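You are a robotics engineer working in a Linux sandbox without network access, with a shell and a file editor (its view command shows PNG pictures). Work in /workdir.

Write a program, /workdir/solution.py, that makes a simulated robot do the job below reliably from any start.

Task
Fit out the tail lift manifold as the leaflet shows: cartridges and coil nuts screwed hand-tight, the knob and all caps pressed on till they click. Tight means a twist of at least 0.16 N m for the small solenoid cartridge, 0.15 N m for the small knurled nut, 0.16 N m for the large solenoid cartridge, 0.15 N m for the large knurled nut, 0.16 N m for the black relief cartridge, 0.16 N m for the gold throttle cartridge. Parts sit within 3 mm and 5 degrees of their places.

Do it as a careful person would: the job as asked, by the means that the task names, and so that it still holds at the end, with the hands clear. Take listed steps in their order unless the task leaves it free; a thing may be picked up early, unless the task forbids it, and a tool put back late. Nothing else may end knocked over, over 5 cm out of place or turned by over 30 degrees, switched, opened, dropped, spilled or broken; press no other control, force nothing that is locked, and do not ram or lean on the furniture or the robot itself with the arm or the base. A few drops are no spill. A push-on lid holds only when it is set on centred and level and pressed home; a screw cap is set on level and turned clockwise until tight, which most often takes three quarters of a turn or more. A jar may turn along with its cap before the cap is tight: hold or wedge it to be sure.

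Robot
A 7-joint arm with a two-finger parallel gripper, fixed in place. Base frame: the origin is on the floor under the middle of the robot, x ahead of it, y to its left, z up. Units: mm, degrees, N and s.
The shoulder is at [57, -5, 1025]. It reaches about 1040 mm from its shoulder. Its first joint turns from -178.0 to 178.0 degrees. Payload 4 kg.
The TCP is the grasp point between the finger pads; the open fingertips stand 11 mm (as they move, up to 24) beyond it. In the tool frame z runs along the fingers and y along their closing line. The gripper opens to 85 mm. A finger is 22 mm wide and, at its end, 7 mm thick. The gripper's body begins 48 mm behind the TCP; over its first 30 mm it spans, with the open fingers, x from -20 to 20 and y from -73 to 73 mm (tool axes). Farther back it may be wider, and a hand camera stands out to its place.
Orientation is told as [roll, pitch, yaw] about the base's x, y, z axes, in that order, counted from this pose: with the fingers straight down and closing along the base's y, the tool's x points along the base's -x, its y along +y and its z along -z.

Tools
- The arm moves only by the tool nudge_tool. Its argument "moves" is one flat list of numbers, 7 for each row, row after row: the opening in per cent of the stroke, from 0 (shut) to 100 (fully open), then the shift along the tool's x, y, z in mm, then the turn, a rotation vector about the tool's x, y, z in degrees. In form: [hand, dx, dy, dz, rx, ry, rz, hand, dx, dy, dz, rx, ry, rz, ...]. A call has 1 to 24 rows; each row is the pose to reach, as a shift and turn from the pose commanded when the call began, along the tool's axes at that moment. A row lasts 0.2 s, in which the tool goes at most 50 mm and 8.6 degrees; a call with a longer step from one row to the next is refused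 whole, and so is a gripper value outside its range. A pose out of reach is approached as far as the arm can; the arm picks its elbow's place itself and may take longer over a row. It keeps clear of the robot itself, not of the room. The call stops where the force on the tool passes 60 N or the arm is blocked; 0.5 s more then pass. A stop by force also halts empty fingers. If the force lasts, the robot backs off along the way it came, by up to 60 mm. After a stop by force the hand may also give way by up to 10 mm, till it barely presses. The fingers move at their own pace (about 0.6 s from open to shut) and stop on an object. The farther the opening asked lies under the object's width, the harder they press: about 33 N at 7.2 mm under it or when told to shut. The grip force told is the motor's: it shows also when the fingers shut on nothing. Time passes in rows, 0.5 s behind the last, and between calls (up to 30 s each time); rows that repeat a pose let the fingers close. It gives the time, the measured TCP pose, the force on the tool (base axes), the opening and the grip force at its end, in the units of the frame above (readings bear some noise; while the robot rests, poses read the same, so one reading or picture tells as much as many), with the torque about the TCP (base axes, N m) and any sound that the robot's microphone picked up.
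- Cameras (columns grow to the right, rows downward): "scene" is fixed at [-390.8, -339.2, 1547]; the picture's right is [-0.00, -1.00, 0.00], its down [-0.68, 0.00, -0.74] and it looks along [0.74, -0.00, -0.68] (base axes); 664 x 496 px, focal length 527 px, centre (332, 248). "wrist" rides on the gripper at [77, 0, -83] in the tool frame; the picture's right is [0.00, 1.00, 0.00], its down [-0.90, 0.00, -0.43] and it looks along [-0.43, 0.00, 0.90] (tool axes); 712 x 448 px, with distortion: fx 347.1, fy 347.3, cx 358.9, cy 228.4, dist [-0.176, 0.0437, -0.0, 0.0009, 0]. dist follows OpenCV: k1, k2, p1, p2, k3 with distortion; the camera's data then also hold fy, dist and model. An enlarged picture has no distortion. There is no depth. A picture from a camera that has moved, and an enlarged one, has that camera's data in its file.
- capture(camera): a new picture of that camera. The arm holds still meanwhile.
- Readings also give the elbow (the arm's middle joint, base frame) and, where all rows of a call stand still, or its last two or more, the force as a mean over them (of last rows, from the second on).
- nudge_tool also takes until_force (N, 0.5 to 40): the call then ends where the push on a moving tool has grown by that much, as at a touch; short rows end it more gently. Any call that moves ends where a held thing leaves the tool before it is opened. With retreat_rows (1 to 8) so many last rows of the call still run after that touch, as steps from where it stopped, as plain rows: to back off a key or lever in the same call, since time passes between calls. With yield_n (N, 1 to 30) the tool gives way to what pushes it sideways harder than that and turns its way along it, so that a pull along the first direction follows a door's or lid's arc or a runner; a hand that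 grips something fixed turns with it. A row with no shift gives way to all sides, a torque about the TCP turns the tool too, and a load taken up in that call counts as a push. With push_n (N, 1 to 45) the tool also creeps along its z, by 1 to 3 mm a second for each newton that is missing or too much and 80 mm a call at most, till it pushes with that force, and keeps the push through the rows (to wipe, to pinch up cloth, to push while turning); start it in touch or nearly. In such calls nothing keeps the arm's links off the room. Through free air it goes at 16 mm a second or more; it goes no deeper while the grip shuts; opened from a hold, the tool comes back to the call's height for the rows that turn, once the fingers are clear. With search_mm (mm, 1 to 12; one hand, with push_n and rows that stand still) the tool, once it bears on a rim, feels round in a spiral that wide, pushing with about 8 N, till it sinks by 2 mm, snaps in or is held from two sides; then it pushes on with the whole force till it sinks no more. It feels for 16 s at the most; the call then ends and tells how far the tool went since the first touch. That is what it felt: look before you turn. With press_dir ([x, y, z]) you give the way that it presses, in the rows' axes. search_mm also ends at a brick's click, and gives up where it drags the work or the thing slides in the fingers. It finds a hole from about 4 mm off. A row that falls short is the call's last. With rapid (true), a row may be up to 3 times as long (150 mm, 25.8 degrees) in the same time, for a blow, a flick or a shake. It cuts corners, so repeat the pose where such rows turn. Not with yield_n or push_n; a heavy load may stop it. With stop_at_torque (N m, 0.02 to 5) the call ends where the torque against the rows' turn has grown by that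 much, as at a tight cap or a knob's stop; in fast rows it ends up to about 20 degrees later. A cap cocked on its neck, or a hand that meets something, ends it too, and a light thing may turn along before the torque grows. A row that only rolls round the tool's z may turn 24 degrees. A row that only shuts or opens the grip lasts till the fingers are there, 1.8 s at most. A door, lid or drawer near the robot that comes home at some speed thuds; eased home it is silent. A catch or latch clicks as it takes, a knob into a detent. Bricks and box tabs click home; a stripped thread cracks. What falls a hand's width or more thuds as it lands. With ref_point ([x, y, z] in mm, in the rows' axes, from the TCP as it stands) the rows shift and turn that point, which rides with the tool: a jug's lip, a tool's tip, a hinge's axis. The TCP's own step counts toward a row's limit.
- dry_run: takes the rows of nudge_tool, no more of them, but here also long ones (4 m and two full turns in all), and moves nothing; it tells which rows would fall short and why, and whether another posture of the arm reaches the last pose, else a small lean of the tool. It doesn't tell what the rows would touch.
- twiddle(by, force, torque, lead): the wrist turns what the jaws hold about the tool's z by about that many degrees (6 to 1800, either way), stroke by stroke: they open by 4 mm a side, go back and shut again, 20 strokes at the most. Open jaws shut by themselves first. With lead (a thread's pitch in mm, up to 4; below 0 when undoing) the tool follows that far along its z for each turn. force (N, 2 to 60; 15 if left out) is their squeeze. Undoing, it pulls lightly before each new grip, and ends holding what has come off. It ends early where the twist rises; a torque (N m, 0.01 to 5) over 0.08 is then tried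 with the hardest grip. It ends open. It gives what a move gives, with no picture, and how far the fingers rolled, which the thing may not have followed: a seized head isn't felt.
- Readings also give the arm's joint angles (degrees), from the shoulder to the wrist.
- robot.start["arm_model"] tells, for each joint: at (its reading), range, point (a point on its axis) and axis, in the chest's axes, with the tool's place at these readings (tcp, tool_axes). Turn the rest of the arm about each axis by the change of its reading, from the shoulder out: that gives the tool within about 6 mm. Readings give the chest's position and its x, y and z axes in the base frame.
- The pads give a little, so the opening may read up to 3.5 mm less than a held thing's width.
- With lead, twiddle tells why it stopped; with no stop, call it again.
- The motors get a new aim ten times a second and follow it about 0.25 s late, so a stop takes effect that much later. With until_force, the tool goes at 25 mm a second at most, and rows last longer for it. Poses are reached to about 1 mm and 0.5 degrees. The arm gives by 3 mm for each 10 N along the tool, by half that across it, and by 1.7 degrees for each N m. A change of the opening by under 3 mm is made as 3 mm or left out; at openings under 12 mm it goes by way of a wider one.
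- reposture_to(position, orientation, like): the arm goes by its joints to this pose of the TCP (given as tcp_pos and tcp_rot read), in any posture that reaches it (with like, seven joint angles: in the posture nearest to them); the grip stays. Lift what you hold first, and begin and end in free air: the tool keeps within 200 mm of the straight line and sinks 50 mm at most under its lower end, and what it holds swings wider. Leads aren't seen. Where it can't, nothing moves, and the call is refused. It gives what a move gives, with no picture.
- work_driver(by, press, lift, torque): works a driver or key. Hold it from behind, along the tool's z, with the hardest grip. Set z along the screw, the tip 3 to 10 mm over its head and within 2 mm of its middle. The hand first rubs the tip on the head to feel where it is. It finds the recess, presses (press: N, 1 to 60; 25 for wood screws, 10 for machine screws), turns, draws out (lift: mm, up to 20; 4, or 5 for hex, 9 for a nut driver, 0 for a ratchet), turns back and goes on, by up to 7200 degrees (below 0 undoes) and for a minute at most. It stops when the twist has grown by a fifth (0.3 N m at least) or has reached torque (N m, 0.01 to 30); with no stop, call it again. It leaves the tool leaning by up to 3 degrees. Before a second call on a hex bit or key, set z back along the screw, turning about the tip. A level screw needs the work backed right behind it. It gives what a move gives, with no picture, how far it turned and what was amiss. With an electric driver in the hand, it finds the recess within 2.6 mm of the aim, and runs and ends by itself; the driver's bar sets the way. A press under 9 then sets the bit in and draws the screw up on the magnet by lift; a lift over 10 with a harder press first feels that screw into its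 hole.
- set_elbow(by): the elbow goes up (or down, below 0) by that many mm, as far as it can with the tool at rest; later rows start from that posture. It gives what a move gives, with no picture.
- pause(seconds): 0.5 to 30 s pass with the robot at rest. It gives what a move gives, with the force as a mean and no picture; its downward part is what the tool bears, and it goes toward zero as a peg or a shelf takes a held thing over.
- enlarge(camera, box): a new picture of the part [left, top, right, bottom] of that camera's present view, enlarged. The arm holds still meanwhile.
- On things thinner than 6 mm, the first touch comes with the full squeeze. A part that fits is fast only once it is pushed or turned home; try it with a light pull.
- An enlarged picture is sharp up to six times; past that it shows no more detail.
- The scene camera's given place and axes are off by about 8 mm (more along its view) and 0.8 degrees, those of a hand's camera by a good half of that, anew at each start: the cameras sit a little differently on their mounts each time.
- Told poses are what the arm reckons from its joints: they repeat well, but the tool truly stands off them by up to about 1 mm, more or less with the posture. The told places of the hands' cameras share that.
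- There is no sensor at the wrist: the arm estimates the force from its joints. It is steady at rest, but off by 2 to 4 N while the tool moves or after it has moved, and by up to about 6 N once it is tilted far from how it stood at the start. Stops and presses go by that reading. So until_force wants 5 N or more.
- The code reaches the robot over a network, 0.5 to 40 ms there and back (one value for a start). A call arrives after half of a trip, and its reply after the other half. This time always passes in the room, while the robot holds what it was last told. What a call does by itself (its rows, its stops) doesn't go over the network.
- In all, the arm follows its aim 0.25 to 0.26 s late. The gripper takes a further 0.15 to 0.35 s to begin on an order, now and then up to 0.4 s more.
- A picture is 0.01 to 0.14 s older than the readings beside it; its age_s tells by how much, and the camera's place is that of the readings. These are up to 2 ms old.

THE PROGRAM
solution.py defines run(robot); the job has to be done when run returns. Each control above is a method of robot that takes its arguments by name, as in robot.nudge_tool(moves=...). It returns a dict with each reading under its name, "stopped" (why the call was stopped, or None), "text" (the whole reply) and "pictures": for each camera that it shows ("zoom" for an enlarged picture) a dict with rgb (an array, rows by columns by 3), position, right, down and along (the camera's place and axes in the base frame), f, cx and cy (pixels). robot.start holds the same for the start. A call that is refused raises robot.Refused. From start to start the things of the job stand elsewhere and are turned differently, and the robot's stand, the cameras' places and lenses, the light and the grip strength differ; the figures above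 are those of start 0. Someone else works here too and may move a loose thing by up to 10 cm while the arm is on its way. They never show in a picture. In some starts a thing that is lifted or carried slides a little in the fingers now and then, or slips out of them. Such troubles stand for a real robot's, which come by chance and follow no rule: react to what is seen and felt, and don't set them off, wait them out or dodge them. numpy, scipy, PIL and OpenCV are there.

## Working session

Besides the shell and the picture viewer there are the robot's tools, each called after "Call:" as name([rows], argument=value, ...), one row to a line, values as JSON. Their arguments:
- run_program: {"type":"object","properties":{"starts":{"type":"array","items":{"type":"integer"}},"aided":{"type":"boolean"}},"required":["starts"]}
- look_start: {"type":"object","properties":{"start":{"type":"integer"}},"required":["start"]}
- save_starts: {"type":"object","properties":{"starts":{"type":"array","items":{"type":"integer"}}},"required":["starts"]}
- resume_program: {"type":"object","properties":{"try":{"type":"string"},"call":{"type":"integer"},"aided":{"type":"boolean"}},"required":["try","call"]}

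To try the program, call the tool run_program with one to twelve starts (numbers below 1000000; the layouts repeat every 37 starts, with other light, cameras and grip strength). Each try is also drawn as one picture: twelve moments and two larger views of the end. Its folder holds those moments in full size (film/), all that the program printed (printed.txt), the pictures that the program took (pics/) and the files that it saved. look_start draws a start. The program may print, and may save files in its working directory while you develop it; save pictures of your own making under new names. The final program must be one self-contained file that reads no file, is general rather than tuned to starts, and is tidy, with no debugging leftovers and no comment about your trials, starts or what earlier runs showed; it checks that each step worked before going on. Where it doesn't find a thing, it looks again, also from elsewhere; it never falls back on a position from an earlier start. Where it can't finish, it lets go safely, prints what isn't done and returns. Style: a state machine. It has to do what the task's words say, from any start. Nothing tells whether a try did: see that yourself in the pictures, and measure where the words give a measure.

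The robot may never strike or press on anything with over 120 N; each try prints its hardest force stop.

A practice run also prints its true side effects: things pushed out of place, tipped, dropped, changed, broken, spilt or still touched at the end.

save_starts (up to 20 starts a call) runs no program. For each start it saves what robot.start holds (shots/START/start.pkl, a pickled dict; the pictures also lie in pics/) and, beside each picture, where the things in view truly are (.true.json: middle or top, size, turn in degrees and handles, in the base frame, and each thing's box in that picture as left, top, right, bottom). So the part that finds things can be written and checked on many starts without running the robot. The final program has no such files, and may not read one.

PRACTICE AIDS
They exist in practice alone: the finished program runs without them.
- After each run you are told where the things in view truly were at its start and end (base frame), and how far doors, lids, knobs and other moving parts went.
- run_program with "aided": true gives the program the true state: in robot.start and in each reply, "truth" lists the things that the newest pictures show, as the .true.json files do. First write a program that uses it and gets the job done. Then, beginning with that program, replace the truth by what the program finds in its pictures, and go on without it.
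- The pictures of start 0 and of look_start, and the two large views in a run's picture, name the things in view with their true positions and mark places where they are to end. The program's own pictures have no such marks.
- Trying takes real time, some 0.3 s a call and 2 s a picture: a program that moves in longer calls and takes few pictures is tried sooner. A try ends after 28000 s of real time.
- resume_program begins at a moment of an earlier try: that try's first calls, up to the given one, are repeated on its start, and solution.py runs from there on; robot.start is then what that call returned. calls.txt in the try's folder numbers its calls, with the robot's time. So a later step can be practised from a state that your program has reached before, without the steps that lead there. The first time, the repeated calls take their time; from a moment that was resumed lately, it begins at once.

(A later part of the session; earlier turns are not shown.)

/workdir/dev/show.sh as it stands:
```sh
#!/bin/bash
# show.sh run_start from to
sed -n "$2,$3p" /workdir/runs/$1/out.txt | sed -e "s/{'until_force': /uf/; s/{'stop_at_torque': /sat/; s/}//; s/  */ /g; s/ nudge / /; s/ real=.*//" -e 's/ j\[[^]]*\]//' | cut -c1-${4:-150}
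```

Call:
run_program(starts=[395,396,398,399,405,406,394,400,371,375], aided=false)

```text
start 395: the program ran to its end; ended at 1949 s after 864 calls; force stops 0; side effects: none; picture: runs/027_start395/film.png
truly, at the start (base frame, mm): small coil spacer middle [506.0, -365.0, 744.0], turned -160.0 degrees; small valve coil middle [608.0, 53.0, 760.0], turned 125.0 degrees; large coil spacer middle [217.0, -305.0, 744.0], turned 58.0 degrees; large valve coil middle [556.0, 97.0, 765.0], turned -139.0 degrees; small solenoid cartridge middle [680.0, -15.0, 753.0], turned 89.0 degrees; small knurled nut middle [414.0, 51.0, 747.0], turned 128.0 degrees; large solenoid cartridge middle [450.0, -172.0, 758.0], turned 56.0 degrees; large knurled nut middle [491.0, -22.0, 747.0], turned -153.0 degrees; black relief cartridge middle [698.0, -176.0, 757.0], turned 3.0 degrees; gold throttle cartridge middle [285.0, -91.0, 753.0], turned 8.0 degrees; orange tamper cap middle [336.0, -159.0, 752.0], turned -156.0 degrees; green throttle knob middle [97.0, -473.0, 749.0], turned -107.0 degrees; red port cap middle [149.0, -398.0, 748.0], turned -180.0 degrees; yellow port cap middle [46.0, -496.0, 748.0], turned -20.0 degrees; yellow port cap middle [263.0, -183.0, 748.0], turned -89.0 degrees; black port cap middle [112.0, -621.0, 748.0], turned -37.0 degrees
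truly, at the end (base frame, mm): small valve coil middle [478.0, -287.0, 851.0], turned -134.0 degrees; large valve coil middle [429.0, -337.0, 856.0], turned -134.0 degrees; small solenoid cartridge middle [474.0, -284.0, 828.0], turned -45.0 degrees; small knurled nut middle [474.0, -284.0, 878.0], turned 65.0 degrees; large solenoid cartridge middle [425.0, -333.0, 833.0], turned 150.0 degrees; large knurled nut middle [425.0, -333.0, 888.0], turned 145.0 degrees; black relief cartridge middle [375.0, -383.0, 814.0], turned -88.0 degrees; gold throttle cartridge middle [326.0, -432.0, 807.0], turned -55.0 degrees; orange tamper cap middle [375.0, -383.0, 842.0], turned -107.0 degrees; green throttle knob middle [326.0, -432.0, 838.0], turned -76.0 degrees; red port cap middle [443.0, -231.0, 825.0], turned -105.0 degrees; yellow port cap middle [329.0, -344.0, 825.0], turned -20.0 degrees; yellow port cap middle [414.0, -259.0, 825.0], turned -28.0 degrees; black port cap middle [358.0, -315.0, 825.0], turned -36.0 degrees; yellow port cap middle [301.0, -372.0, 825.0], turned -64.0 degrees; yellow port cap middle [386.0, -287.0, 825.0], turned 138.0 degrees

start 396: the program ran to its end; ended at 1954 s after 883 calls; force stops 0; side effects: none; picture: runs/027_start396/film.png
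truly, at the start (base frame, mm): small coil spacer middle [261.0, 477.0, 744.0], turned -128.0 degrees; small valve coil middle [176.0, 328.0, 760.0], turned -146.0 degrees; large coil spacer middle [264.0, 408.0, 744.0], turned -115.0 degrees; large valve coil middle [253.0, 298.0, 765.0], turned 48.0 degrees; small solenoid cartridge middle [282.0, 716.0, 753.0], turned 59.0 degrees; small knurled nut middle [517.0, 438.0, 747.0], turned 90.0 degrees; large solenoid cartridge middle [107.0, 510.0, 758.0], turned 46.0 degrees; large knurled nut middle [387.0, 245.0, 747.0], turned 81.0 degrees; black relief cartridge middle [397.0, 557.0, 757.0], turned 127.0 degrees; gold throttle cartridge middle [333.0, 198.0, 753.0], turned -28.0 degrees; orange tamper cap middle [776.0, 134.0, 752.0], turned -53.0 degrees; green throttle knob middle [444.0, 215.0, 749.0], turned 92.0 degrees; red port cap middle [694.0, -67.0, 748.0], turned 31.0 degrees; yellow port cap middle [729.0, 203.0, 748.0], turned -68.0 degrees; yellow port cap middle [674.0, 136.0, 748.0], turned 0.0 degrees; black port cap middle [685.0, 37.0, 748.0], turned -46.0 degrees
truly, at the end (base frame, mm): small valve coil middle [464.0, 372.0, 851.0], turned -44.0 degrees; large valve coil middle [513.0, 322.0, 856.0], turned -46.0 degrees; small solenoid cartridge middle [460.0, 368.0, 828.0], turned -135.0 degrees; small knurled nut middle [460.0, 368.0, 878.0], turned 105.0 degrees; large solenoid cartridge middle [510.0, 319.0, 833.0], turned 151.0 degrees; large knurled nut middle [510.0, 319.0, 888.0], turned 67.0 degrees; black relief cartridge middle [559.0, 269.0, 814.0], turned 47.0 degrees; gold throttle cartridge middle [609.0, 220.0, 807.0], turned -165.0 degrees; orange tamper cap middle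 [559.0, 269.0, 842.0], turned -83.0 degrees; green throttle knob middle [609.0, 220.0, 838.0], turned -115.0 degrees; red port cap middle [407.0, 337.0, 825.0], turned 31.0 degrees; yellow port cap middle [549.0, 195.0, 825.0], turned -82.0 degrees; yellow port cap middle [464.0, 280.0, 825.0], turned 16.0 degrees; black port cap middle [492.0, 252.0, 825.0], turned -46.0 degrees; yellow port cap middle [520.0, 223.0, 825.0], turned -5.0 degrees; yellow port cap middle [436.0, 308.0, 825.0], turned -17.0 degrees
gold throttle cartridge at FC: the gold throttle cartridge has slipped out of the fingers
black relief cartridge at RV: the black relief cartridge has slipped out of the fingers
black relief cartridge at RV: the black relief cartridge has slipped out of the fingers

start 398: the program ran to its end; ended at 1834 s after 815 calls; force stops 0; side effects: none; picture: runs/027_start398/film.png
truly, at the start (base frame, mm): small coil spacer middle [383.0, -246.0, 744.0], turned 117.0 degrees; small valve coil middle [660.0, -108.0, 760.0], turned -10.0 degrees; large coil spacer middle [267.0, -287.0, 744.0], turned -159.0 degrees; large valve coil middle [897.0, -126.0, 765.0], turned 132.0 degrees; small solenoid cartridge middle [807.0, -250.0, 753.0], turned -89.0 degrees; small knurled nut middle [424.0, -152.0, 747.0], turned 154.0 degrees; large solenoid cartridge middle [579.0, -214.0, 758.0], turned 119.0 degrees; large knurled nut middle [316.0, -579.0, 747.0], turned -8.0 degrees; black relief cartridge middle [680.0, 35.0, 757.0], turned -163.0 degrees; gold throttle cartridge middle [552.0, -74.0, 753.0], turned 0.0 degrees; orange tamper cap middle [91.0, -609.0, 752.0], turned 61.0 degrees; green throttle knob middle [339.0, -657.0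, 749.0], turned 98.0 degrees; red port cap middle [449.0, -250.0, 748.0], turned -178.0 degrees; yellow port cap middle [124.0, -454.0, 748.0], turned -81.0 degrees; yellow port cap middle [26.0, -538.0, 748.0], turned -58.0 degrees; black port cap middle [237.0, -606.0, 748.0], turned -160.0 degrees
truly, at the end (base frame, mm): small valve coil middle [549.0, -358.0, 851.0], turned -134.0 degrees; large valve coil middle [500.0, -408.0, 856.0], turned -136.0 degrees; small solenoid cartridge middle [545.0, -354.0, 828.0], turned 2.0 degrees; small knurled nut middle [545.0, -354.0, 878.0], turned 158.0 degrees; large solenoid cartridge middle [496.0, -404.0, 833.0], turned 75.0 degrees; large knurled nut middle [496.0, -404.0, 888.0], turned 24.0 degrees; black relief cartridge middle [446.0, -453.0, 814.0], turned 60.0 degrees; gold throttle cartridge middle [397.0, -503.0, 807.0], turned -61.0 degrees; orange tamper cap middle [446.0, -453.0, 842.0], turned -149.0 degrees; green throttle knob middle [397.0, -503.0, 838.0], turned 99.0 degrees; red port cap middle [513.0, -301.0, 825.0], turned -151.0 degrees; yellow port cap middle [457.0, -358.0, 825.0], turned -7.0 degrees; yellow port cap middle [400.0, -414.0, 825.0], turned -59.0 degrees; black port cap middle [429.0, -386.0, 825.0], turned -174.0 degrees; yellow port cap middle [485.0, -330.0, 825.0], turned 58.0 degrees; yellow port cap middle [372.0, -443.0, 825.0], turned 6.0 degrees
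yellow port cap at A1: the yellow port cap has slipped out of the fingers

start 399: the program ran to its end; ended at 1931 s after 853 calls; force stops 0; side effects: none; picture: runs/027_start399/film.png
truly, at the start (base frame, mm): small coil spacer middle [517.0, -10.0, 744.0], turned 165.0 degrees; small valve coil middle [660.0, 87.0, 760.0], turned -83.0 degrees; large coil spacer middle [538.0, -100.0, 744.0], turned 66.0 degrees; large valve coil middle [605.0, -22.0, 765.0], turned -47.0 degrees; small solenoid cartridge middle [552.0, 40.0, 753.0], turned -159.0 degrees; small knurled nut middle [488.0, -149.0, 747.0], turned -69.0 degrees; large solenoid cartridge middle [823.0, -147.0, 758.0], turned 169.0 degrees; large knurled nut middle [415.0, -94.0, 747.0], turned -176.0 degrees; black relief cartridge middle [689.0, -175.0, 757.0], turned 121.0 degrees; gold throttle cartridge middle [597.0, -144.0, 753.0], turned 122.0 degrees; orange tamper cap middle [376.0, -218.0, 752.0], turned 23.0 degrees; green throttle knob middle [134.0, -469.0, 749.0], turned 140.0 degrees; red port cap middle [285.0, -326.0, 748.0], turned -68.0 degrees; yellow port cap middle [562.0, -401.0, 748.0], turned 36.0 degrees; yellow port cap middle [111.0, -608.0, 748.0], turned 83.0 degrees; black port cap middle [191.0, -354.0, 748.0], turned -48.0 degrees
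truly, at the end (base frame, mm): small valve coil middle [549.0, -287.0, 851.0], turned -134.0 degrees; large valve coil middle [500.0, -337.0, 856.0], turned -135.0 degrees; small solenoid cartridge middle [545.0, -284.0, 828.0], turned 151.0 degrees; small knurled nut middle [545.0, -284.0, 878.0], turned -82.0 degrees; large solenoid cartridge middle [496.0, -333.0, 833.0], turned 45.0 degrees; large knurled nut middle [496.0, -333.0, 888.0], turned 142.0 degrees; black relief cartridge middle [446.0, -383.0, 814.0], turned -43.0 degrees; gold throttle cartridge middle [397.0, -432.0, 807.0], turned 91.0 degrees; orange tamper cap middle [446.0, -383.0, 842.0], turned -167.0 degrees; green throttle knob middle [397.0, -432.0, 838.0], turned 154.0 degrees; red port cap middle [513.0, -231.0, 825.0], turned -9.0 degrees; yellow port cap middle [485.0, -259.0, 825.0], turned 93.0 degrees; yellow port cap middle [372.0, -372.0, 825.0], turned 173.0 degrees; black port cap middle [429.0, -315.0, 825.0], turned 25.0 degrees; yellow port cap middle [457.0, -287.0, 825.0], turned 130.0 degrees; yellow port cap middle [400.0, -344.0, 825.0], turned -1.0 degrees

start 405: the program ran to its end; ended at 2056 s after 912 calls; force stops 0; side effects: none; picture: runs/027_start405/film.png
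truly, at the start (base frame, mm): small coil spacer middle [520.0, -415.0, 744.0], turned -1.0 degrees; small valve coil middle [439.0, -168.0, 760.0], turned 95.0 degrees; large coil spacer middle [734.0, -182.0, 744.0], turned 83.0 degrees; large valve coil middle [353.0, -230.0, 765.0], turned 156.0 degrees; small solenoid cartridge middle [709.0, -252.0, 753.0], turned -145.0 degrees; small knurled nut middle [292.0, -337.0, 747.0], turned -75.0 degrees; large solenoid cartridge middle [626.0, -82.0, 758.0], turned 130.0 degrees; large knurled nut middle [188.0, -349.0, 747.0], turned 46.0 degrees; black relief cartridge middle [638.0, -301.0, 757.0], turned 2.0 degrees; gold throttle cartridge middle [496.0, -97.0, 753.0], turned -173.0 degrees; orange tamper cap middle [241.0, -591.0, 752.0], turned -38.0 degrees; green throttle knob middle [135.0, -716.0, 749.0], turned -61.0 degrees; red port cap middle [258.0, -279.0, 748.0], turned -6.0 degrees; yellow port cap middle [141.0, -570.0, 748.0], turned 45.0 degrees; yellow port cap middle [-15.0, -491.0, 748.0], turned -169.0 degrees; black port cap middle [258.0, -815.0, 748.0], turned 78.0 degrees
truly, at the end (base frame, mm): small valve coil middle [478.0, -358.0, 851.0], turned -134.0 degrees; large valve coil middle [428.0, -407.0, 856.0], turned -134.0 degrees; small solenoid cartridge middle [474.0, -354.0, 828.0], turned 60.0 degrees; small knurled nut middle [474.0, -354.0, 878.0], turned -81.0 degrees; large solenoid cartridge middle [425.0, -404.0, 833.0], turned 46.0 degrees; large knurled nut middle [425.0, -404.0, 888.0], turned 58.0 degrees; black relief cartridge middle [375.0, -453.0, 814.0], turned -75.0 degrees; gold throttle cartridge middle [326.0, -503.0, 807.0], turned -49.0 degrees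; orange tamper cap middle [375.0, -453.0, 842.0], turned -83.0 degrees; green throttle knob middle [326.0, -503.0, 838.0], turned -31.0 degrees; red port cap middle [443.0, -301.0, 825.0], turned 59.0 degrees; yellow port cap middle [414.0, -330.0, 825.0], turned 113.0 degrees; yellow port cap middle [329.0, -414.0, 825.0], turned -156.0 degrees; black port cap middle [358.0, -386.0, 825.0], turned 77.0 degrees; yellow port cap middle [301.0, -443.0, 825.0], turned -132.0 degrees; yellow port cap middle [386.0, -358.0, 825.0], turned -164.0 degrees
black port cap at M: the black port cap is not between the fingers
black relief cartridge at RV: the part is not to be made out in the fingers
black relief cartridge at RV: the black relief cartridge was put down as it hung in the fingers
small solenoid cartridge at SV1: the small solenoid cartridge has slipped out of the fingers
orange tamper cap at RV: the orange tamper cap has slipped out of the fingers

start 406: the program ran to its end; ended at 1961 s after 816 calls; force stops 0; side effects: none; picture: runs/027_start406/film.png
truly, at the start (base frame, mm): small coil spacer middle [632.0, 90.0, 744.0], turned 95.0 degrees; small valve coil middle [717.0, 49.0, 760.0], turned -41.0 degrees; large coil spacer middle [459.0, -59.0, 744.0], turned 24.0 degrees; large valve coil middle [918.0, -93.0, 765.0], turned 14.0 degrees; small solenoid cartridge middle [752.0, -116.0, 753.0], turned 120.0 degrees; small knurled nut middle [523.0, 35.0, 747.0], turned -18.0 degrees; large solenoid cartridge middle [381.0, -177.0, 758.0], turned 147.0 degrees; large knurled nut middle [512.0, -417.0, 747.0], turned -162.0 degrees; black relief cartridge middle [592.0, -43.0, 757.0], turned -56.0 degrees; gold throttle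 cartridge middle [517.0, -113.0, 753.0], turned -99.0 degrees; orange tamper cap middle [277.0, -526.0, 752.0], turned -170.0 degrees; green throttle knob middle [276.0, -600.0, 749.0], turned -45.0 degrees; red port cap middle [126.0, -453.0, 748.0], turned 83.0 degrees; yellow port cap middle [156.0, -404.0, 748.0], turned 53.0 degrees; yellow port cap middle [249.0, -421.0, 748.0], turned -101.0 degrees; black port cap middle [288.0, -376.0, 748.0], turned 141.0 degrees
truly, at the end (base frame, mm): small valve coil middle [585.0, -252.0, 851.0], turned -135.0 degrees; large valve coil middle [535.0, -301.0, 856.0], turned -134.0 degrees; small solenoid cartridge middle [580.0, -248.0, 828.0], turned 15.0 degrees; small knurled nut middle [580.0, -248.0, 878.0], turned -64.0 degrees; large solenoid cartridge middle [531.0, -298.0, 833.0], turned 149.0 degrees; large knurled nut middle [531.0, -298.0, 888.0], turned -159.0 degrees; black relief cartridge middle [481.0, -347.0, 814.0], turned -60.0 degrees; gold throttle cartridge middle [432.0, -397.0, 807.0], turned 134.0 degrees; orange tamper cap middle [481.0, -347.0, 842.0], turned -153.0 degrees; green throttle knob middle [432.0, -397.0, 838.0], turned -15.0 degrees; red port cap middle [549.0, -195.0, 825.0], turned 158.0 degrees; yellow port cap middle [407.0, -337.0, 825.0], turned 128.0 degrees; yellow port cap middle [492.0, -252.0, 825.0], turned -71.0 degrees; black port cap middle [464.0, -280.0, 825.0], turned -173.0 degrees; yellow port cap middle [436.0, -308.0, 825.0], turned 71.0 degrees; yellow port cap middle [520.0, -224.0, 825.0], turned -57.0 degrees
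yellow port cap at B1: the yellow port cap is not between the fingers

start 394: the program ran to its end; ended at 1847 s after 794 calls; force stops 0; side effects: none; picture: runs/027_start394/film.png
truly, at the start (base frame, mm): small coil spacer middle [617.0, -236.0, 744.0], turned 12.0 degrees; small valve coil middle [544.0, 36.0, 760.0], turned 110.0 degrees; large coil spacer middle [455.0, -25.0, 744.0], turned -10.0 degrees; large valve coil middle [377.0, -190.0, 765.0], turned 27.0 degrees; small solenoid cartridge middle [597.0, 116.0, 753.0], turned -112.0 degrees; small knurled nut middle [252.0, -166.0, 747.0], turned 105.0 degrees; large solenoid cartridge middle [502.0, -351.0, 758.0], turned 141.0 degrees; large knurled nut middle [345.0, -80.0, 747.0], turned -89.0 degrees; black relief cartridge middle [471.0, -74.0, 757.0], turned 132.0 degrees; gold throttle cartridge middle [308.0, -246.0, 753.0], turned -52.0 degrees; orange tamper cap middle [253.0, -447.0, 752.0], turned 37.0 degrees; green throttle knob middle [47.0, -403.0, 749.0], turned -87.0 degrees; red port cap middle [202.0, -266.0, 748.0], turned 64.0 degrees; yellow port cap middle [69.0, -489.0, 748.0], turned 44.0 degrees; yellow port cap middle [394.0, -502.0, 748.0], turned 95.0 degrees; black port cap middle [227.0, -360.0, 748.0], turned -126.0 degrees
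truly, at the end (base frame, mm): small valve coil middle [513.0, -252.0, 851.0], turned -134.0 degrees; large valve coil middle [464.0, -301.0, 856.0], turned -134.0 degrees; small solenoid cartridge middle [510.0, -248.0, 828.0], turned 168.0 degrees; small knurled nut middle [510.0, -248.0, 878.0], turned 118.0 degrees; large solenoid cartridge middle [460.0, -298.0, 833.0], turned 16.0 degrees; large knurled nut middle [460.0, -298.0, 888.0], turned -111.0 degrees; black relief cartridge middle [411.0, -347.0, 814.0], turned 170.0 degrees; gold throttle cartridge middle [361.0, -397.0, 807.0], turned 138.0 degrees; orange tamper cap middle [411.0, -347.0, 842.0], turned -173.0 degrees; green throttle knob middle [361.0, -397.0, 838.0], turned -57.0 degrees; red port cap middle [478.0, -195.0, 825.0], turned 123.0 degrees; yellow port cap middle [337.0, -337.0, 825.0], turned 44.0 degrees; yellow port cap middle [450.0, -223.0, 825.0], turned 171.0 degrees; black port cap middle [393.0, -280.0, 825.0], turned -80.0 degrees; yellow port cap middle [421.0, -252.0, 825.0], turned 34.0 degrees; yellow port cap middle [365.0, -308.0, 825.0], turned 141.0 degrees

start 400: the program ran to its end; ended at 1871 s after 820 calls; force stops 0; side effects: none; picture: runs/027_start400/film.png
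truly, at the start (base frame, mm): small coil spacer middle [465.0, -30.0, 744.0], turned -172.0 degrees; small valve coil middle [779.0, 28.0, 760.0], turned -151.0 degrees; large coil spacer middle [684.0, 19.0, 744.0], turned -56.0 degrees; large valve coil middle [588.0, 79.0, 765.0], turned 1.0 degrees; small solenoid cartridge middle [633.0, -109.0, 753.0], turned -53.0 degrees; small knurled nut middle [398.0, -122.0, 747.0], turned 138.0 degrees; large solenoid cartridge middle [824.0, -97.0, 758.0], turned 145.0 degrees; large knurled nut middle [359.0, -160.0, 747.0], turned -147.0 degrees; black relief cartridge middle [478.0, -452.0, 757.0], turned -53.0 degrees; gold throttle cartridge middle [764.0, -178.0, 753.0], turned -125.0 degrees; orange tamper cap middle [90.0, -599.0, 752.0], turned -44.0 degrees; green throttle knob middle [391.0, -225.0, 749.0], turned -50.0 degrees; red port cap middle [240.0, -332.0, 748.0], turned 96.0 degrees; yellow port cap middle [246.0, -531.0, 748.0], turned 138.0 degrees; yellow port cap middle [299.0, -345.0, 748.0], turned -152.0 degrees; black port cap middle [-5.0, -497.0, 748.0], turned 70.0 degrees
truly, at the end (base frame, mm): small valve coil middle [549.0, -287.0, 851.0], turned -134.0 degrees; large valve coil middle [499.0, -337.0, 856.0], turned -135.0 degrees; small solenoid cartridge middle [545.0, -284.0, 828.0], turned 16.0 degrees; small knurled nut middle [545.0, -284.0, 878.0], turned 92.0 degrees; large solenoid cartridge middle [496.0, -333.0, 833.0], turned 62.0 degrees; large knurled nut middle [496.0, -333.0, 888.0], turned -174.0 degrees; black relief cartridge middle [446.0, -383.0, 814.0], turned -180.0 degrees; gold throttle cartridge middle [397.0, -432.0, 807.0], turned -74.0 degrees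; orange tamper cap middle [446.0, -383.0, 842.0], turned 165.0 degrees; green throttle knob middle [397.0, -432.0, 838.0], turned -64.0 degrees; red port cap middle [513.0, -231.0, 825.0], turned 156.0 degrees; yellow port cap middle [400.0, -344.0, 825.0], turned 122.0 degrees; yellow port cap middle [457.0, -287.0, 825.0], turned -93.0 degrees; black port cap middle [428.0, -315.0, 825.0], turned 174.0 degrees; yellow port cap middle [485.0, -259.0, 825.0], turned 99.0 degrees; yellow port cap middle [372.0, -372.0, 825.0], turned 144.0 degrees

start 371: the program ran to its end; ended at 1809 s after 789 calls; force stops 0; side effects: none; picture: runs/027_start371/film.png
truly, at the start (base frame, mm): small coil spacer middle [623.0, -28.0, 744.0], turned 23.0 degrees; small valve coil middle [415.0, -249.0, 760.0], turned -109.0 degrees; large coil spacer middle [727.0, -43.0, 744.0], turned -78.0 degrees; large valve coil middle [839.0, -237.0, 765.0], turned -112.0 degrees; small solenoid cartridge middle [655.0, -341.0, 753.0], turned -70.0 degrees; small knurled nut middle [768.0, -191.0, 747.0], turned 139.0 degrees; large solenoid cartridge middle [637.0, -164.0, 758.0], turned 109.0 degrees; large knurled nut middle [408.0, -336.0, 747.0], turned 29.0 degrees; black relief cartridge middle [517.0, -66.0, 757.0], turned -72.0 degrees; gold throttle cartridge middle [671.0, 69.0, 753.0], turned 0.0 degrees; orange tamper cap middle [461.0, -205.0, 752.0], turned 163.0 degrees; green throttle knob middle [283.0, -351.0, 749.0], turned -3.0 degrees; red port cap middle [190.0, -728.0, 748.0], turned -10.0 degrees; yellow port cap middle [567.0, -480.0, 748.0], turned 143.0 degrees; yellow port cap middle [162.0, -539.0, 748.0], turned 146.0 degrees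; black port cap middle [318.0, -660.0, 748.0], turned -52.0 degrees
truly, at the end (base frame, mm): small valve coil middle [584.0, -322.0, 851.0], turned -133.0 degrees; large valve coil middle [535.0, -372.0, 856.0], turned -134.0 degrees; small solenoid cartridge middle [580.0, -319.0, 828.0], turned 17.0 degrees; small knurled nut middle [580.0, -319.0, 878.0], turned 108.0 degrees; large solenoid cartridge middle [531.0, -369.0, 833.0], turned 46.0 degrees; large knurled nut middle [531.0, -369.0, 888.0], turned -165.0 degrees; black relief cartridge middle [481.0, -418.0, 814.0], turned 120.0 degrees; gold throttle cartridge middle [432.0, -467.0, 807.0], turned 60.0 degrees; orange tamper cap middle [481.0, -418.0, 842.0], turned -152.0 degrees; green throttle knob middle [432.0, -467.0, 838.0], turned 12.0 degrees; red port cap middle [549.0, -266.0, 825.0], turned 66.0 degrees; yellow port cap middle [520.0, -294.0, 825.0], turned -128.0 degrees; yellow port cap middle [407.0, -407.0, 825.0], turned 131.0 degrees; black port cap middle [464.0, -351.0, 825.0], turned 22.0 degrees; yellow port cap middle [492.0, -323.0, 825.0], turned 64.0 degrees; yellow port cap middle [435.0, -379.0, 825.0], turned 117.0 degrees

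start 375: the program ran to its end; ended at 1923 s after 877 calls; force stops 0; side effects: none; picture: runs/027_start375/film.png
truly, at the start (base frame, mm): small coil spacer middle [293.0, -395.0, 744.0], turned 170.0 degrees; small valve coil middle [616.0, -112.0, 760.0], turned -75.0 degrees; large coil spacer middle [318.0, -343.0, 744.0], turned -51.0 degrees; large valve coil middle [553.0, -449.0, 765.0], turned -159.0 degrees; small solenoid cartridge middle [722.0, -438.0, 753.0], turned -145.0 degrees; small knurled nut middle [718.0, -147.0, 747.0], turned -179.0 degrees; large solenoid cartridge middle [483.0, -303.0, 758.0], turned -69.0 degrees; large knurled nut middle [184.0, -413.0, 747.0], turned 72.0 degrees; black relief cartridge middle [518.0, -161.0, 757.0], turned 23.0 degrees; gold throttle cartridge middle [400.0, -574.0, 753.0], turned 123.0 degrees; orange tamper cap middle [92.0, -729.0, 752.0], turned 108.0 degrees; green throttle knob middle [164.0, -597.0, 749.0], turned -164.0 degrees; red port cap middle [194.0, -649.0, 748.0], turned -2.0 degrees; yellow port cap middle [264.0, -680.0, 748.0], turned 174.0 degrees; yellow port cap middle [163.0, -724.0, 748.0], turned -90.0 degrees; black port cap middle [190.0, -806.0, 748.0], turned 68.0 degrees
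truly, at the end (base frame, mm): small coil spacer middle [475.0, -425.0, 827.0], turned 156.0 degrees; small valve coil middle [478.0, -429.0, 851.0], turned -135.0 degrees; large coil spacer middle [425.0, -475.0, 827.0], turned -24.0 degrees; large valve coil middle [429.0, -478.0, 856.0], turned -136.0 degrees; small solenoid cartridge middle [474.0, -425.0, 828.0], turned -45.0 degrees; small knurled nut middle [474.0, -425.0, 878.0], turned 134.0 degrees; large solenoid cartridge middle [425.0, -475.0, 833.0], turned 46.0 degrees; large knurled nut middle [425.0, -475.0, 888.0], turned 81.0 degrees; black relief cartridge middle [375.0, -524.0, 814.0], turned -60.0 degrees; gold throttle cartridge middle [362.0, -645.0, 753.0], turned 78.0 degrees; orange tamper cap middle [375.0, -524.0, 842.0], turned 165.0 degrees; green throttle knob middle [164.0, -597.0, 749.0], turned -164.0 degrees; red port cap middle [443.0, -372.0, 825.0], turned 72.0 degrees; yellow port cap middle [329.0, -485.0, 825.0], turned -107.0 degrees; yellow port cap middle [301.0, -513.0, 825.0], turned -178.0 degrees; blue port cap middle [273.0, -542.0, 825.0], turned 39.0 degrees
black port cap at M: the black port cap is not between the fingers
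gold throttle cartridge at FC: the part lies where the hand cannot take it
Not done: gold throttle cartridge at FC
Not done: green throttle knob at FC
```

```bash
cd /workdir; cp solution.py tmp/solution_027.py; ls runs/027_start375 runs/027_start375/film; ls runs/027_start375/pics | wc -l; head -c 600 runs/027_start375/calls.txt; grep -n "gold" runs/021_start5/out.txt | head -20 | cut -c1-200
```

```text
runs/027_start375:
calls.txt
film
film.png
pics
printed.txt
solution.py

runs/027_start375/film:
00_0s.png
01_43s.png
02_123s.png
03_176s.png
04_281s.png
05_402s.png
06_623s.png
07_868s.png
08_1107s.png
09_1293s.png
10_1651s.png
11_1923s.png
422
1 1.3 s nudge_tool
2 12.3 s reposture_to
3 13.3 s pause
4 13.4 s capture
5 17.3 s nudge_tool
6 18.4 s pause
7 18.4 s capture
8 20.6 s nudge_tool
9 21.6 s pause
10 21.6 s capture
11 23.8 s nudge_tool
12 24.9 s pause
13 24.9 s capture
14 27.0 s nudge_tool
15 28.1 s pause
16 28.1 s capture
17 30.1 s nudge_tool
18 31.2 s pause
19 31.2 s capture
20 33.2 s nudge_tool
21 34.2 s pause
22 34.2 s capture
23 36.2 s nudge_tool
24 37.2 s pause
25 37.2 s capture
26 39.4 s nudge_tool
27 40.4 s pause
28 40.4 s capture
29 42.6 s nudge_tool
30 43.6 s pause
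31 43.6 s capture
32 45.8 s nudge_tool
33 46.8 s pause
335:CHOOSE gold throttle cartridge at FC t=351 real=591 cpu=91
336:MAKE_ROOM gold throttle cartridge at FC t=351 real=608 cpu=94
337:SHOVE gold throttle cartridge at FC t=351 real=626 cpu=98
348:CHOOSE gold throttle cartridge at FC t=378 real=647 cpu=101
349:MAKE_ROOM gold throttle cartridge at FC t=378 real=649 cpu=102
350:SHOVE gold throttle cartridge at FC t=378 real=656 cpu=104
354:CHOOSE gold throttle cartridge at FC t=386 real=665 cpu=108
355:MAKE_ROOM gold throttle cartridge at FC t=386 real=667 cpu=108
356:SHOVE gold throttle cartridge at FC t=386 real=675 cpu=110
367:CHOOSE gold throttle cartridge at FC t=407 real=697 cpu=115
368:MAKE_ROOM gold throttle cartridge at FC t=407 real=699 cpu=115
369:SHOVE gold throttle cartridge at FC t=407 real=707 cpu=117
380:CHOOSE gold throttle cartridge at FC t=426 real=737 cpu=122
381:MAKE_ROOM gold throttle cartridge at FC t=426 real=738 cpu=122
382:SHOVE gold throttle cartridge at FC t=426 real=749 cpu=124
393:CHOOSE gold throttle cartridge at FC t=446 real=771 cpu=128
394:MAKE_ROOM gold throttle cartridge at FC t=446 real=772 cpu=128
395:SHOVE gold throttle cartridge at FC t=446 real=775 cpu=130
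406:CHOOSE gold throttle cartridge at FC t=466 real=789 cpu=133
407:MAKE_ROOM gold throttle cartridge at FC t=466 real=789 cpu=133
```

View /workdir/runs/027_start375/film.png

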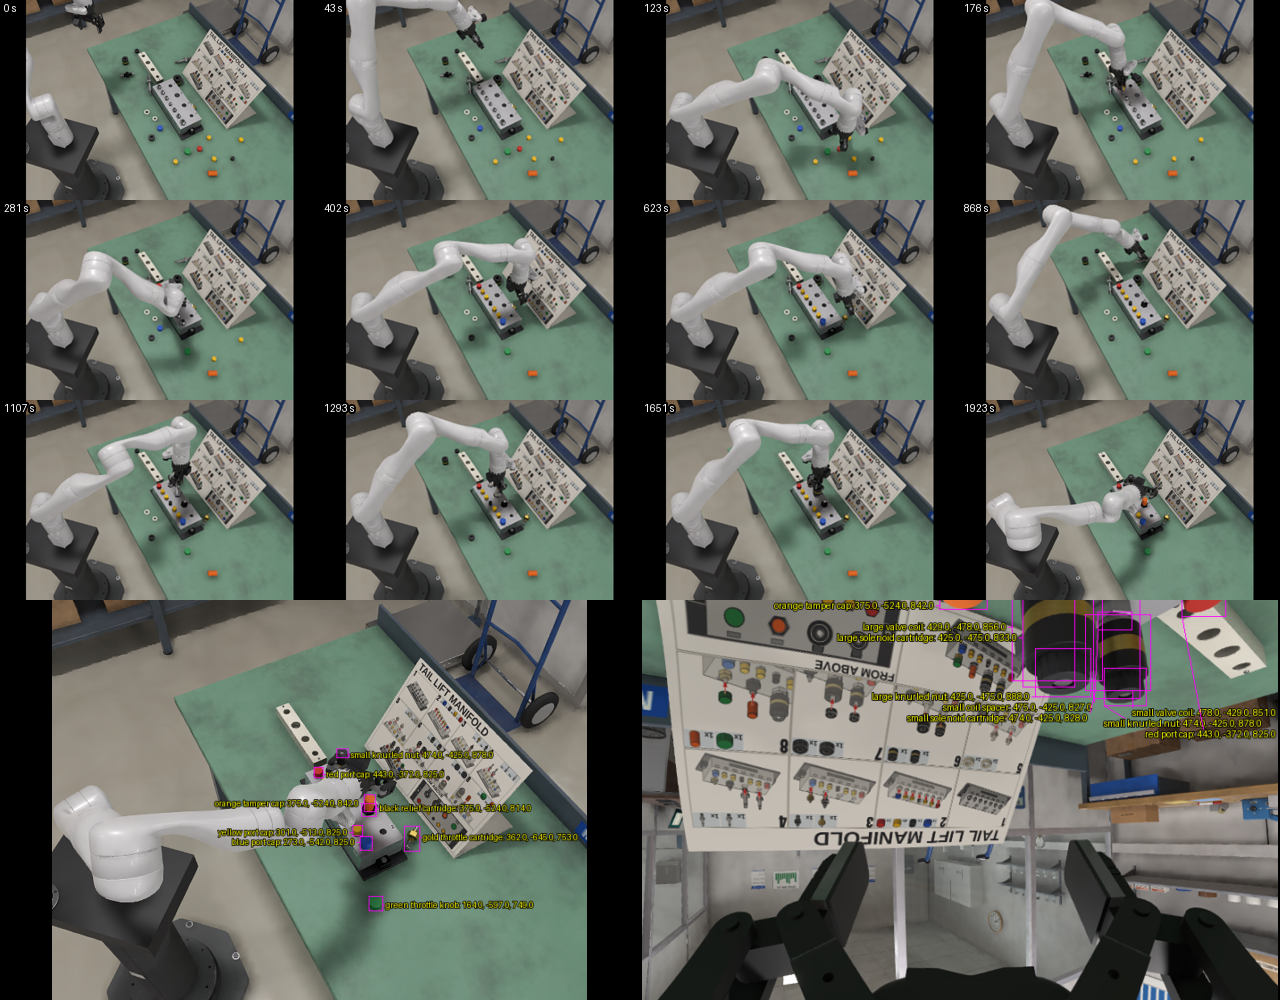

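```bash
cd /workdir; dev/show.sh 021_start5 335 470 130 | grep -v "pause\|lane\|pic" | head -110; ls runs/027_start375/pics | head -5; cat runs/027_start375/pics/$(ls runs/027_start375/pics | grep json | sed -n 60p)
```

```text
CHOOSE gold throttle cartridge at FC t=351
MAKE_ROOM gold throttle cartridge at FC t=351
SHOVE gold throttle cartridge at FC t=351
 c225 363s n9 p[45.15 81.27 51. ] w85.1 F[ 1.6 1.5 -0.5] T0.03 
 c228 366s n1 p[45.15 81.13 51. ] w0.0 F[ 1.7 1.5 -0.4] T0.03 
 c229 369s n12 uf8 p[45.93 80.35 -8.1 ] w0.0 F[ 1.9 -0.2 -0.8] T-0.02 
 c230 372s n10 uf6 p[ 45.29 81.69 -14.8 ] w0.0 F[ 1.6 -0.3 -0.2] T0.11 STOP 10: touch 
 c231 375s n14 {'push_n': 10 p[ 65.67 116.59 -16.6 ] w0.0 F[-1. 1.6 9.1] T0.03 
 c232 377s n6 p[ 65.25 115.45 41.8 ] w0.0 F[ 1. 0.3 -1.4] T-0.08 
 c233 378s n1 p[ 64.96 116.16 40.6 ] w85.1 F[ 1. 0.3 -0.9] T-0.04 
CHOOSE gold throttle cartridge at FC t=378
MAKE_ROOM gold throttle cartridge at FC t=378
SHOVE gold throttle cartridge at FC t=378
 c235 385s n5 p[ 22.63 102.02 25.9 ] w85.1 F[ 1.9 0.7 -0.8] T-0.04 
CHOOSE gold throttle cartridge at FC t=386
MAKE_ROOM gold throttle cartridge at FC t=386
SHOVE gold throttle cartridge at FC t=386
 c238 394s n6 p[ 25.59 109.52 27.5 ] w85.1 F[ 0.8 -0.1 -0.1] T0.11 
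 c241 397s n1 p[ 25.66 109.59 27.4 ] w0.0 F[ 0.8 0. -0.2] T0.12 
 c242 400s n12 uf8 p[ 25.66 110.02 -30.3 ] w0.0 F[1.9 0.8 0.7] T-0.03 
 c243 402s n6 uf6 p[ 25.87 109.67 -38.8 ] w0.0 F[ 2.8 -0.4 0.6] T0.1 
 c244 403s n6 uf12 p[ 48.64 109.7 -39.1 ] w0.0 F[ 2.1 -0.5 -0.1] T0.04 
 c245 405s n6 p[ 48.71 109.49 27.7 ] w0.0 F[ 1.3 -0.6 -0.7] T0.11 
 c246 407s n1 p[ 48.71 109.63 27.8 ] w85.1 F[ 1.2 -0.6 -0.3] T0.1 
CHOOSE gold throttle cartridge at FC t=407
MAKE_ROOM gold throttle cartridge at FC t=407
SHOVE gold throttle cartridge at FC t=407
 c248 414s n2 p[ 42.63 109.2 27.9 ] w85.1 F[2.1 0.1 0.1] T-0.25 
 c251 417s n1 p[ 42.7 109.13 28. ] w0.0 F[2.1 0.1 0.1] T-0.25 
 c252 420s n12 uf8 p[ 42.63 108.63 -31. ] w0.0 F[ 2.4 -1.2 -0.6] T-0.05 
 c253 422s n6 uf6 p[ 42.56 108.84 -38.7 ] w0.0 F[ 1.9 -1. -1.1] T0.07 
 c254 423s n6 uf12 p[ 65.26 109.23 -38.2 ] w0.0 F[ 2.4 0.2 -0.3] T0.11 
 c255 425s n6 p[ 65.33 109.02 28. ] w0.0 F[ 1.6 -0.6 -2. ] T0.02 
 c256 426s n1 p[ 65.54 108.81 27.6 ] w85.1 F[ 1.6 -0.6 -1.9] T0.04 
CHOOSE gold throttle cartridge at FC t=426
MAKE_ROOM gold throttle cartridge at FC t=426
SHOVE gold throttle cartridge at FC t=426
 c258 434s n5 p[149.14 95.93 27.9 ] w85.1 F[ 3.1 -1.2 0.1] T-0.16 
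 c261 437s n1 p[149.14 95.93 27.8 ] w0.0 F[ 3.2 -1.2 0.1] T-0.16 
 c262 440s n12 uf8 p[149.42 96.49 -30. ] w0.0 F[ 2.6 -0.8 1.1] T0.01 
 c263 442s n6 uf6 p[149.78 96.28 -38.2 ] w0.0 F[ 1.3 -0.4 0.1] T0.01 
 c264 443s n6 uf12 p[126.79 102.26 -38.1 ] w0.0 F[ 1.1 -0.3 -1.6] T0.04 
 c265 445s n6 p[127.07 102.12 27.9 ] w0.0 F[ 0.8 -0.2 -1.3] T-0.19 
 c266 446s n1 p[127.14 102.61 27.4 ] w85.1 F[ 1. -0.2 -0.7] T-0.09 
CHOOSE gold throttle cartridge at FC t=446
MAKE_ROOM gold throttle cartridge at FC t=446
SHOVE gold throttle cartridge at FC t=446
 c268 453s n5 p[ 37.36 129.55 27.4 ] w85.1 F[ 0.4 0. -1.6] T0.0 
 c271 456s n1 p[ 37.58 129.48 27.5 ] w0.0 F[ 0.4 0. -1.5] T0.01 
 c272 459s n12 uf8 p[ 37.65 128.56 -30.5 ] w0.0 F[ 1.7 -1.2 -0.6] T0.02 
 c273 461s n6 uf6 p[ 37.65 128.99 -38.2 ] w0.0 F[ 2.3 -0.2 0. ] T0.16 
 c274 462s n6 uf12 p[ 59.79 122.87 -38. ] w0.0 F[2.8 0.2 0.3] T0.08 
 c275 464s n6 p[ 59.44 123.22 27.4 ] w0.0 F[ 0.1 -1. -1.3] T0.02 
 c276 466s n1 p[ 60.14 122.94 27.5 ] w85.1 F[ 0.7 -1.2 -0.8] T-0.05 
CHOOSE gold throttle cartridge at FC t=466
MAKE_ROOM gold throttle cartridge at FC t=466
 plan gold throttle cartridge at [ 94.29 116.88 -54.99] tilt 79 tooltilt 11 phi 90 tip [ 7. -0. 51.37] w 31 open 42 cost 29.4 asid
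APPROACH gold throttle cartridge at FC t=466
 c278 473s n19 p[ 85.38 125.88 30.3 ] w72.4 F[ 1.4 -0.6 -1. ] T0.23 
 fit settle/approach [ 0.45 0.09 -1.32 -0. -0.74 -0.13] share 0.78
 fit settle/approach [-0.32 0.01 -0.2 -0. 0. -0.05] share 0.63
TAKE gold throttle cartridge at FC t=474
 c282 478s n1 p[ 85.52 125.88 30.5 ] w42.4 F[ 1.3 -0.6 -1.1] T0.24 
 c283 479s n4 p[ 85.74 125.24 1.3 ] w42.4 F[1.5 0.4 1. ] T-0.04 
 c284 481s n7 uf8 p[ 85.95 125.32 -31.9 ] w42.4 F[ 2.1 -0.9 -1.6] T-0.11 
 fit settle/take [ 0.34 -0.23 -0.61 -0. 0.24 -0.11] share 0.53
 fit settle/take [-0.11 0. -0.09 0. 0. 0.01] share 0.58
 c286 482s n3 uf7 p[ 85.88 125.53 -35.2 ] w42.4 F[ 1.7 -0.9 -0.3] T-0.08 
 c287 484s n1 p[ 85.81 125.46 -35.1 ] w30.8 F[ 1.9 -0.4 -0.9] T-0.18 
 c288 485s n2 uf20 p[ 85.95 125.03 -26.9 ] w30.8 F[ 2. 0.7 -2.8] T-0.11 
 c289 486s n2 p[ 85.38 125.31 -9.5 ] w30.8 F[ 1.4 -0.7 -1.2] T-0.21 
CARRY_OVER gold throttle cartridge at FC t=486
 c290 492s n24 p[ 322.49 -153.84 -9. ] w30.8 F[ 1. 0.1 -1.6] T0.06 
 c291 493s n3 p[ 329.09 -170.16 -3. ] w30.8 F[ 1.3 -1. -1.4] T-0.07 
 fit measure_hold/carry_over [-0.69 0.73 -0.11 0.05 -1.18 0.05] share 0.64
 fit measure_hold/carry_over [-0.04 0.01 0.04 0. -0. -0.09] share 0.64
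 fit measure_hold/carry_over [ 0.11 -0.02 -0.29 0.03 -0.17 0.04] share 0.61
 fit measure_hold/carry_over [-0.05 0.76 1.82 -0.01 5.11 0.02] share 0.70
 fit measure_hold/carry_over [-0. 0.01 0. 0. 0. 0.08] share 0.70
 fit measure_hold/carry_over [ 0.24 -0. -0.31 0.01 0.42 0.04] share 0.68
 fit measure_hold/carry_over [-0.23 0.74 2.01 0.02 5.23 -0. ] share 0.71
 fit measure_hold/carry_over [ 0.01 0.01 -0.02 0. 0. 0. ] share 0.71
 fit measure_hold/carry_over [ 0.34 0. -0.42 0.01 0.28 -0.01] share 0.68
PUT_ASIDE gold throttle cartridge at FC t=494
 c295 496s n7 uf7 p[ 330.99 -167.54 -30.1 ] w30.8 F[ 2.3 0.5 -0.1] T0.21 
 c296 498s n14 uf6 p[ 331.98 -165.7 -34.7 ] w30.8 F[ 0.4 0.4 -0.3] T-0.06 STOP 10: touch 
 c297 499s n1 p[ 330.99 -165.99 -35.1 ] w41.6 F[0.8 0.1 0.2] T-0.11 
 c298 501s n6 p[ 330.85 -165.99 30.9 ] w42.0 F[2.1 0.5 0.2] T-0.15 
CHOOSE gold throttle cartridge at FC t=501
 plan gold throttle cartridge at [ 340. -160. -54.7] tilt 79 tooltilt 34 phi 45 tip [ 4.95 0. 43.55] w 31 open 47 cost 28.4 aside 
APPROACH gold throttle cartridge at FC t=501
 c299 510s n24 p[ 330.02 -177.02 27.9 ] w77.5 F[ 2.5 -1.7 -1.1] T-0.22 
 c300 510s n2 p[ 322.38 -175.62 27.6 ] w78.1 F[ 1. -0.9 -0.4] T0.03 
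 fit settle/approach [-0.27 -0.01 -0.56 -0. 0.12 -0.14] share 0.92
 fit settle/approach [ 0.29 0.02 -0.24 -0. -0. -0.05] share 0.92
TAKE gold throttle cartridge at FC t=511
 c304 515s n1 p[ 322.59 -175.69 27.5 ] w47.7 F[ 1. -0.9 -0.4] T0.03 
 c305 517s n4 p[ 324.14 -173.85 -2.2 ] w47.7 F[ 0.9 -0.7 0. ] T-0.02 
 c306 519s n7 uf8 p[ 323.58 -173. -35.7 ] w47.7 F[ 2.2 -0.5 -1. ] T-0.18 
 fit settle/take [-1.05 0.03 -0.63 0. 0.19 -0.17] share 0.85
 fit settle/take [ 0.41 0.01 -0.22 0. 0. -0.01] share 0.85
 c308 520s n3 uf7 p[ 324.5 -173.07 -38.6 ] w47.7 F[ 1.5 -0.3 -1.3] T-0.24 
 c309 522s n1 p[ 324.14 -173.28 -38.6 ] w31.2 F[ 0.9 -2. -1.8] T-0.22 
 c310 522s n2 uf20 p[ 323.79 -173.49 -31.1 ] w31.2 F[ 2.3 -0.2 -2.9] T-0.48 
 c311 523s n2 p[ 324.78 -174.2 -12.9 ] w31.2 F[ 2.2 -1.8 -1.6] T-0.14 
CARRY_OVER gold throttle cartridge at FC t=523
000_scene.json
000_scene.png
000_wrist.json
000_wrist.png
005_wrist.json
{"position": [176.9, -772.1, 871.0], "right": [-0.9671, -0.2545, 0.0031], "down": [-0.2496, 0.951, 0.1826], "along": [-0.0494, 0.1759, -0.9832], "f": 347.1, "cx": 358.9, "cy": 228.4, "fy": 347.3, "dist": [-0.176, 0.0437, -0.0, 0.0009, 0], "model": "radial", "age_s": 0.038}
```

```bash
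cd /workdir; for d in runs/02[0156]_start*; do n=$(grep -c '^SHOVE' $d/out.txt); m=$(grep -c '^MAKE_ROOM' $d/out.txt); [ $m -gt 0 ] && echo "$d shove $n make_room $m: $(grep '^MAKE_ROOM' $d/out.txt | sed 's/MAKE_ROOM //; s/ at .*//' | uniq -c | awk '{printf "%s×%s %s; ",$1,$2,$3}')"; done; cat dev/drop.py; ls dev
```

```text
runs/020_start0 shove 0 make_room 2: 1×black relief; 1×large solenoid; 
runs/020_start10 shove 0 make_room 1: 1×orange tamper; 
runs/020_start21 shove 0 make_room 1: 1×black relief; 
runs/020_start3 shove 6 make_room 10: 6×yellow port; 1×gold throttle; 1×small solenoid; 2×orange tamper; 
runs/020_start4 shove 1 make_room 2: 1×gold throttle; 1×large solenoid; 
runs/020_start5 shove 14 make_room 15: 15×gold throttle; 
runs/020_start8 shove 0 make_room 2: 1×black relief; 1×orange tamper; 
runs/021_start1 shove 0 make_room 2: 1×small solenoid; 1×orange tamper; 
runs/021_start11 shove 1 make_room 3: 1×gold throttle; 1×small solenoid; 1×small coil; 
runs/021_start13 shove 3 make_room 5: 1×gold throttle; 3×black relief; 1×small solenoid; 
runs/021_start14 shove 0 make_room 2: 1×black relief; 1×small solenoid; 
runs/021_start15 shove 0 make_room 3: 1×black relief; 1×large solenoid; 1×orange tamper; 
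runs/021_start17 shove 0 make_room 5: 1×gold throttle; 1×black relief; 1×small solenoid; 1×large solenoid; 1×orange tamper; 
runs/021_start4 shove 2 make_room 3: 1×gold throttle; 1×large solenoid; 1×large coil; 
runs/021_start5 shove 6 make_room 8: 7×gold throttle; 1×large solenoid; 
runs/021_start7 shove 0 make_room 1: 1×orange tamper; 
runs/021_start9 shove 1 make_room 3: 1×large coil; 2×orange tamper; 
runs/025_start18 shove 0 make_room 2: 1×gold throttle; 1×small solenoid; 
runs/025_start19 shove 3 make_room 3: 3×large coil; 
runs/025_start2 shove 0 make_room 3: 1×black relief; 2×orange tamper; 
runs/025_start20 shove 0 make_room 2: 1×yellow port; 1×small solenoid; 
runs/025_start22 shove 0 make_room 3: 1×yellow port; 1×gold throttle; 1×black relief; 
runs/025_start3 shove 0 make_room 4: 1×gold throttle; 1×small solenoid; 2×orange tamper; 
runs/025_start30 shove 1 make_room 4: 1×black relief; 1×large solenoid; 2×orange tamper; 
runs/025_start31 shove 2 make_room 3: 1×small solenoid; 2×large coil; 
runs/025_start32 shove 0 make_room 5: 1×black relief; 1×large solenoid; 1×large knurled; 2×orange tamper; 
runs/025_start33 shove 0 make_room 5: 1×small solenoid; 2×large solenoid; 2×orange tamper; 
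runs/025_start6 shove 0 make_room 1: 1×large solenoid; 
runs/026_start19 shove 4 make_room 4: 4×large coil; 
runs/026_start20 shove 0 make_room 1: 1×small solenoid; 
runs/026_start23 shove 0 make_room 1: 1×large solenoid; 
runs/026_start24 shove 0 make_room 2: 1×large solenoid; 1×orange tamper; 
runs/026_start27 shove 0 make_room 3: 1×black relief; 1×large solenoid; 1×orange tamper; 
runs/026_start30 shove 1 make_room 3: 1×black relief; 1×large solenoid; 1×orange tamper; 

import random
_go = Job.go; DROPS = dict(n=0, last=None); RND = random.Random(); P_DROP = .3
_follow = Arm.follow
def _go2(self, goal):
    if self.held and DROPS['last'] is not self.step and RND.random() < P_DROP:
        DROPS['armed'] = RND.random() ** .6
    if self.held: DROPS['last'] = self.step
    return _go(self, goal)
def _follow2(self, poses, **stops):
    share = DROPS.pop('armed', None)
    if share is None: return _follow(self, poses, **stops)
    k = max(int(share * len(poses)), 1); DROPS['n'] += 1
    if k > 3: _follow(self, poses[:k - 3])
    rest = poses[max(k - 3, 0):k + 2]; op = self.width + 9
    rows = [((0 if i < len(rest) - 4 else min(op / FULL * 100, 100)), *untwist(inverse(self.aim) @ g)) for i, g in enumerate(rest)]
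    self.call('nudge_tool', rest[-1], moves=np.ravel(rows).tolist()); self.grip(op); self.grip(0)
    print(f'forced: drop at share {share:.2f}')
    return False
Job.go = _go2; Arm.follow = _follow2
_locate = Job.locate
def _loc(self):
    RND.seed(int(self.robot.start['pictures']['wrist']['rgb'].sum())); return _locate(self)
_loc.__name__ = 'locate'; Job.locate = _loc
build.sh
drop.py
ed.py
faults.sh
flip.py
lib.py
lint.py
log.py
ml.py
mont.py
pics.py
r1.py
r2.py
show.sh
t_find.py
trace.py
x0.py
x1.py
x2.py
x3.py
x4.py
x5.py
x6.py
```

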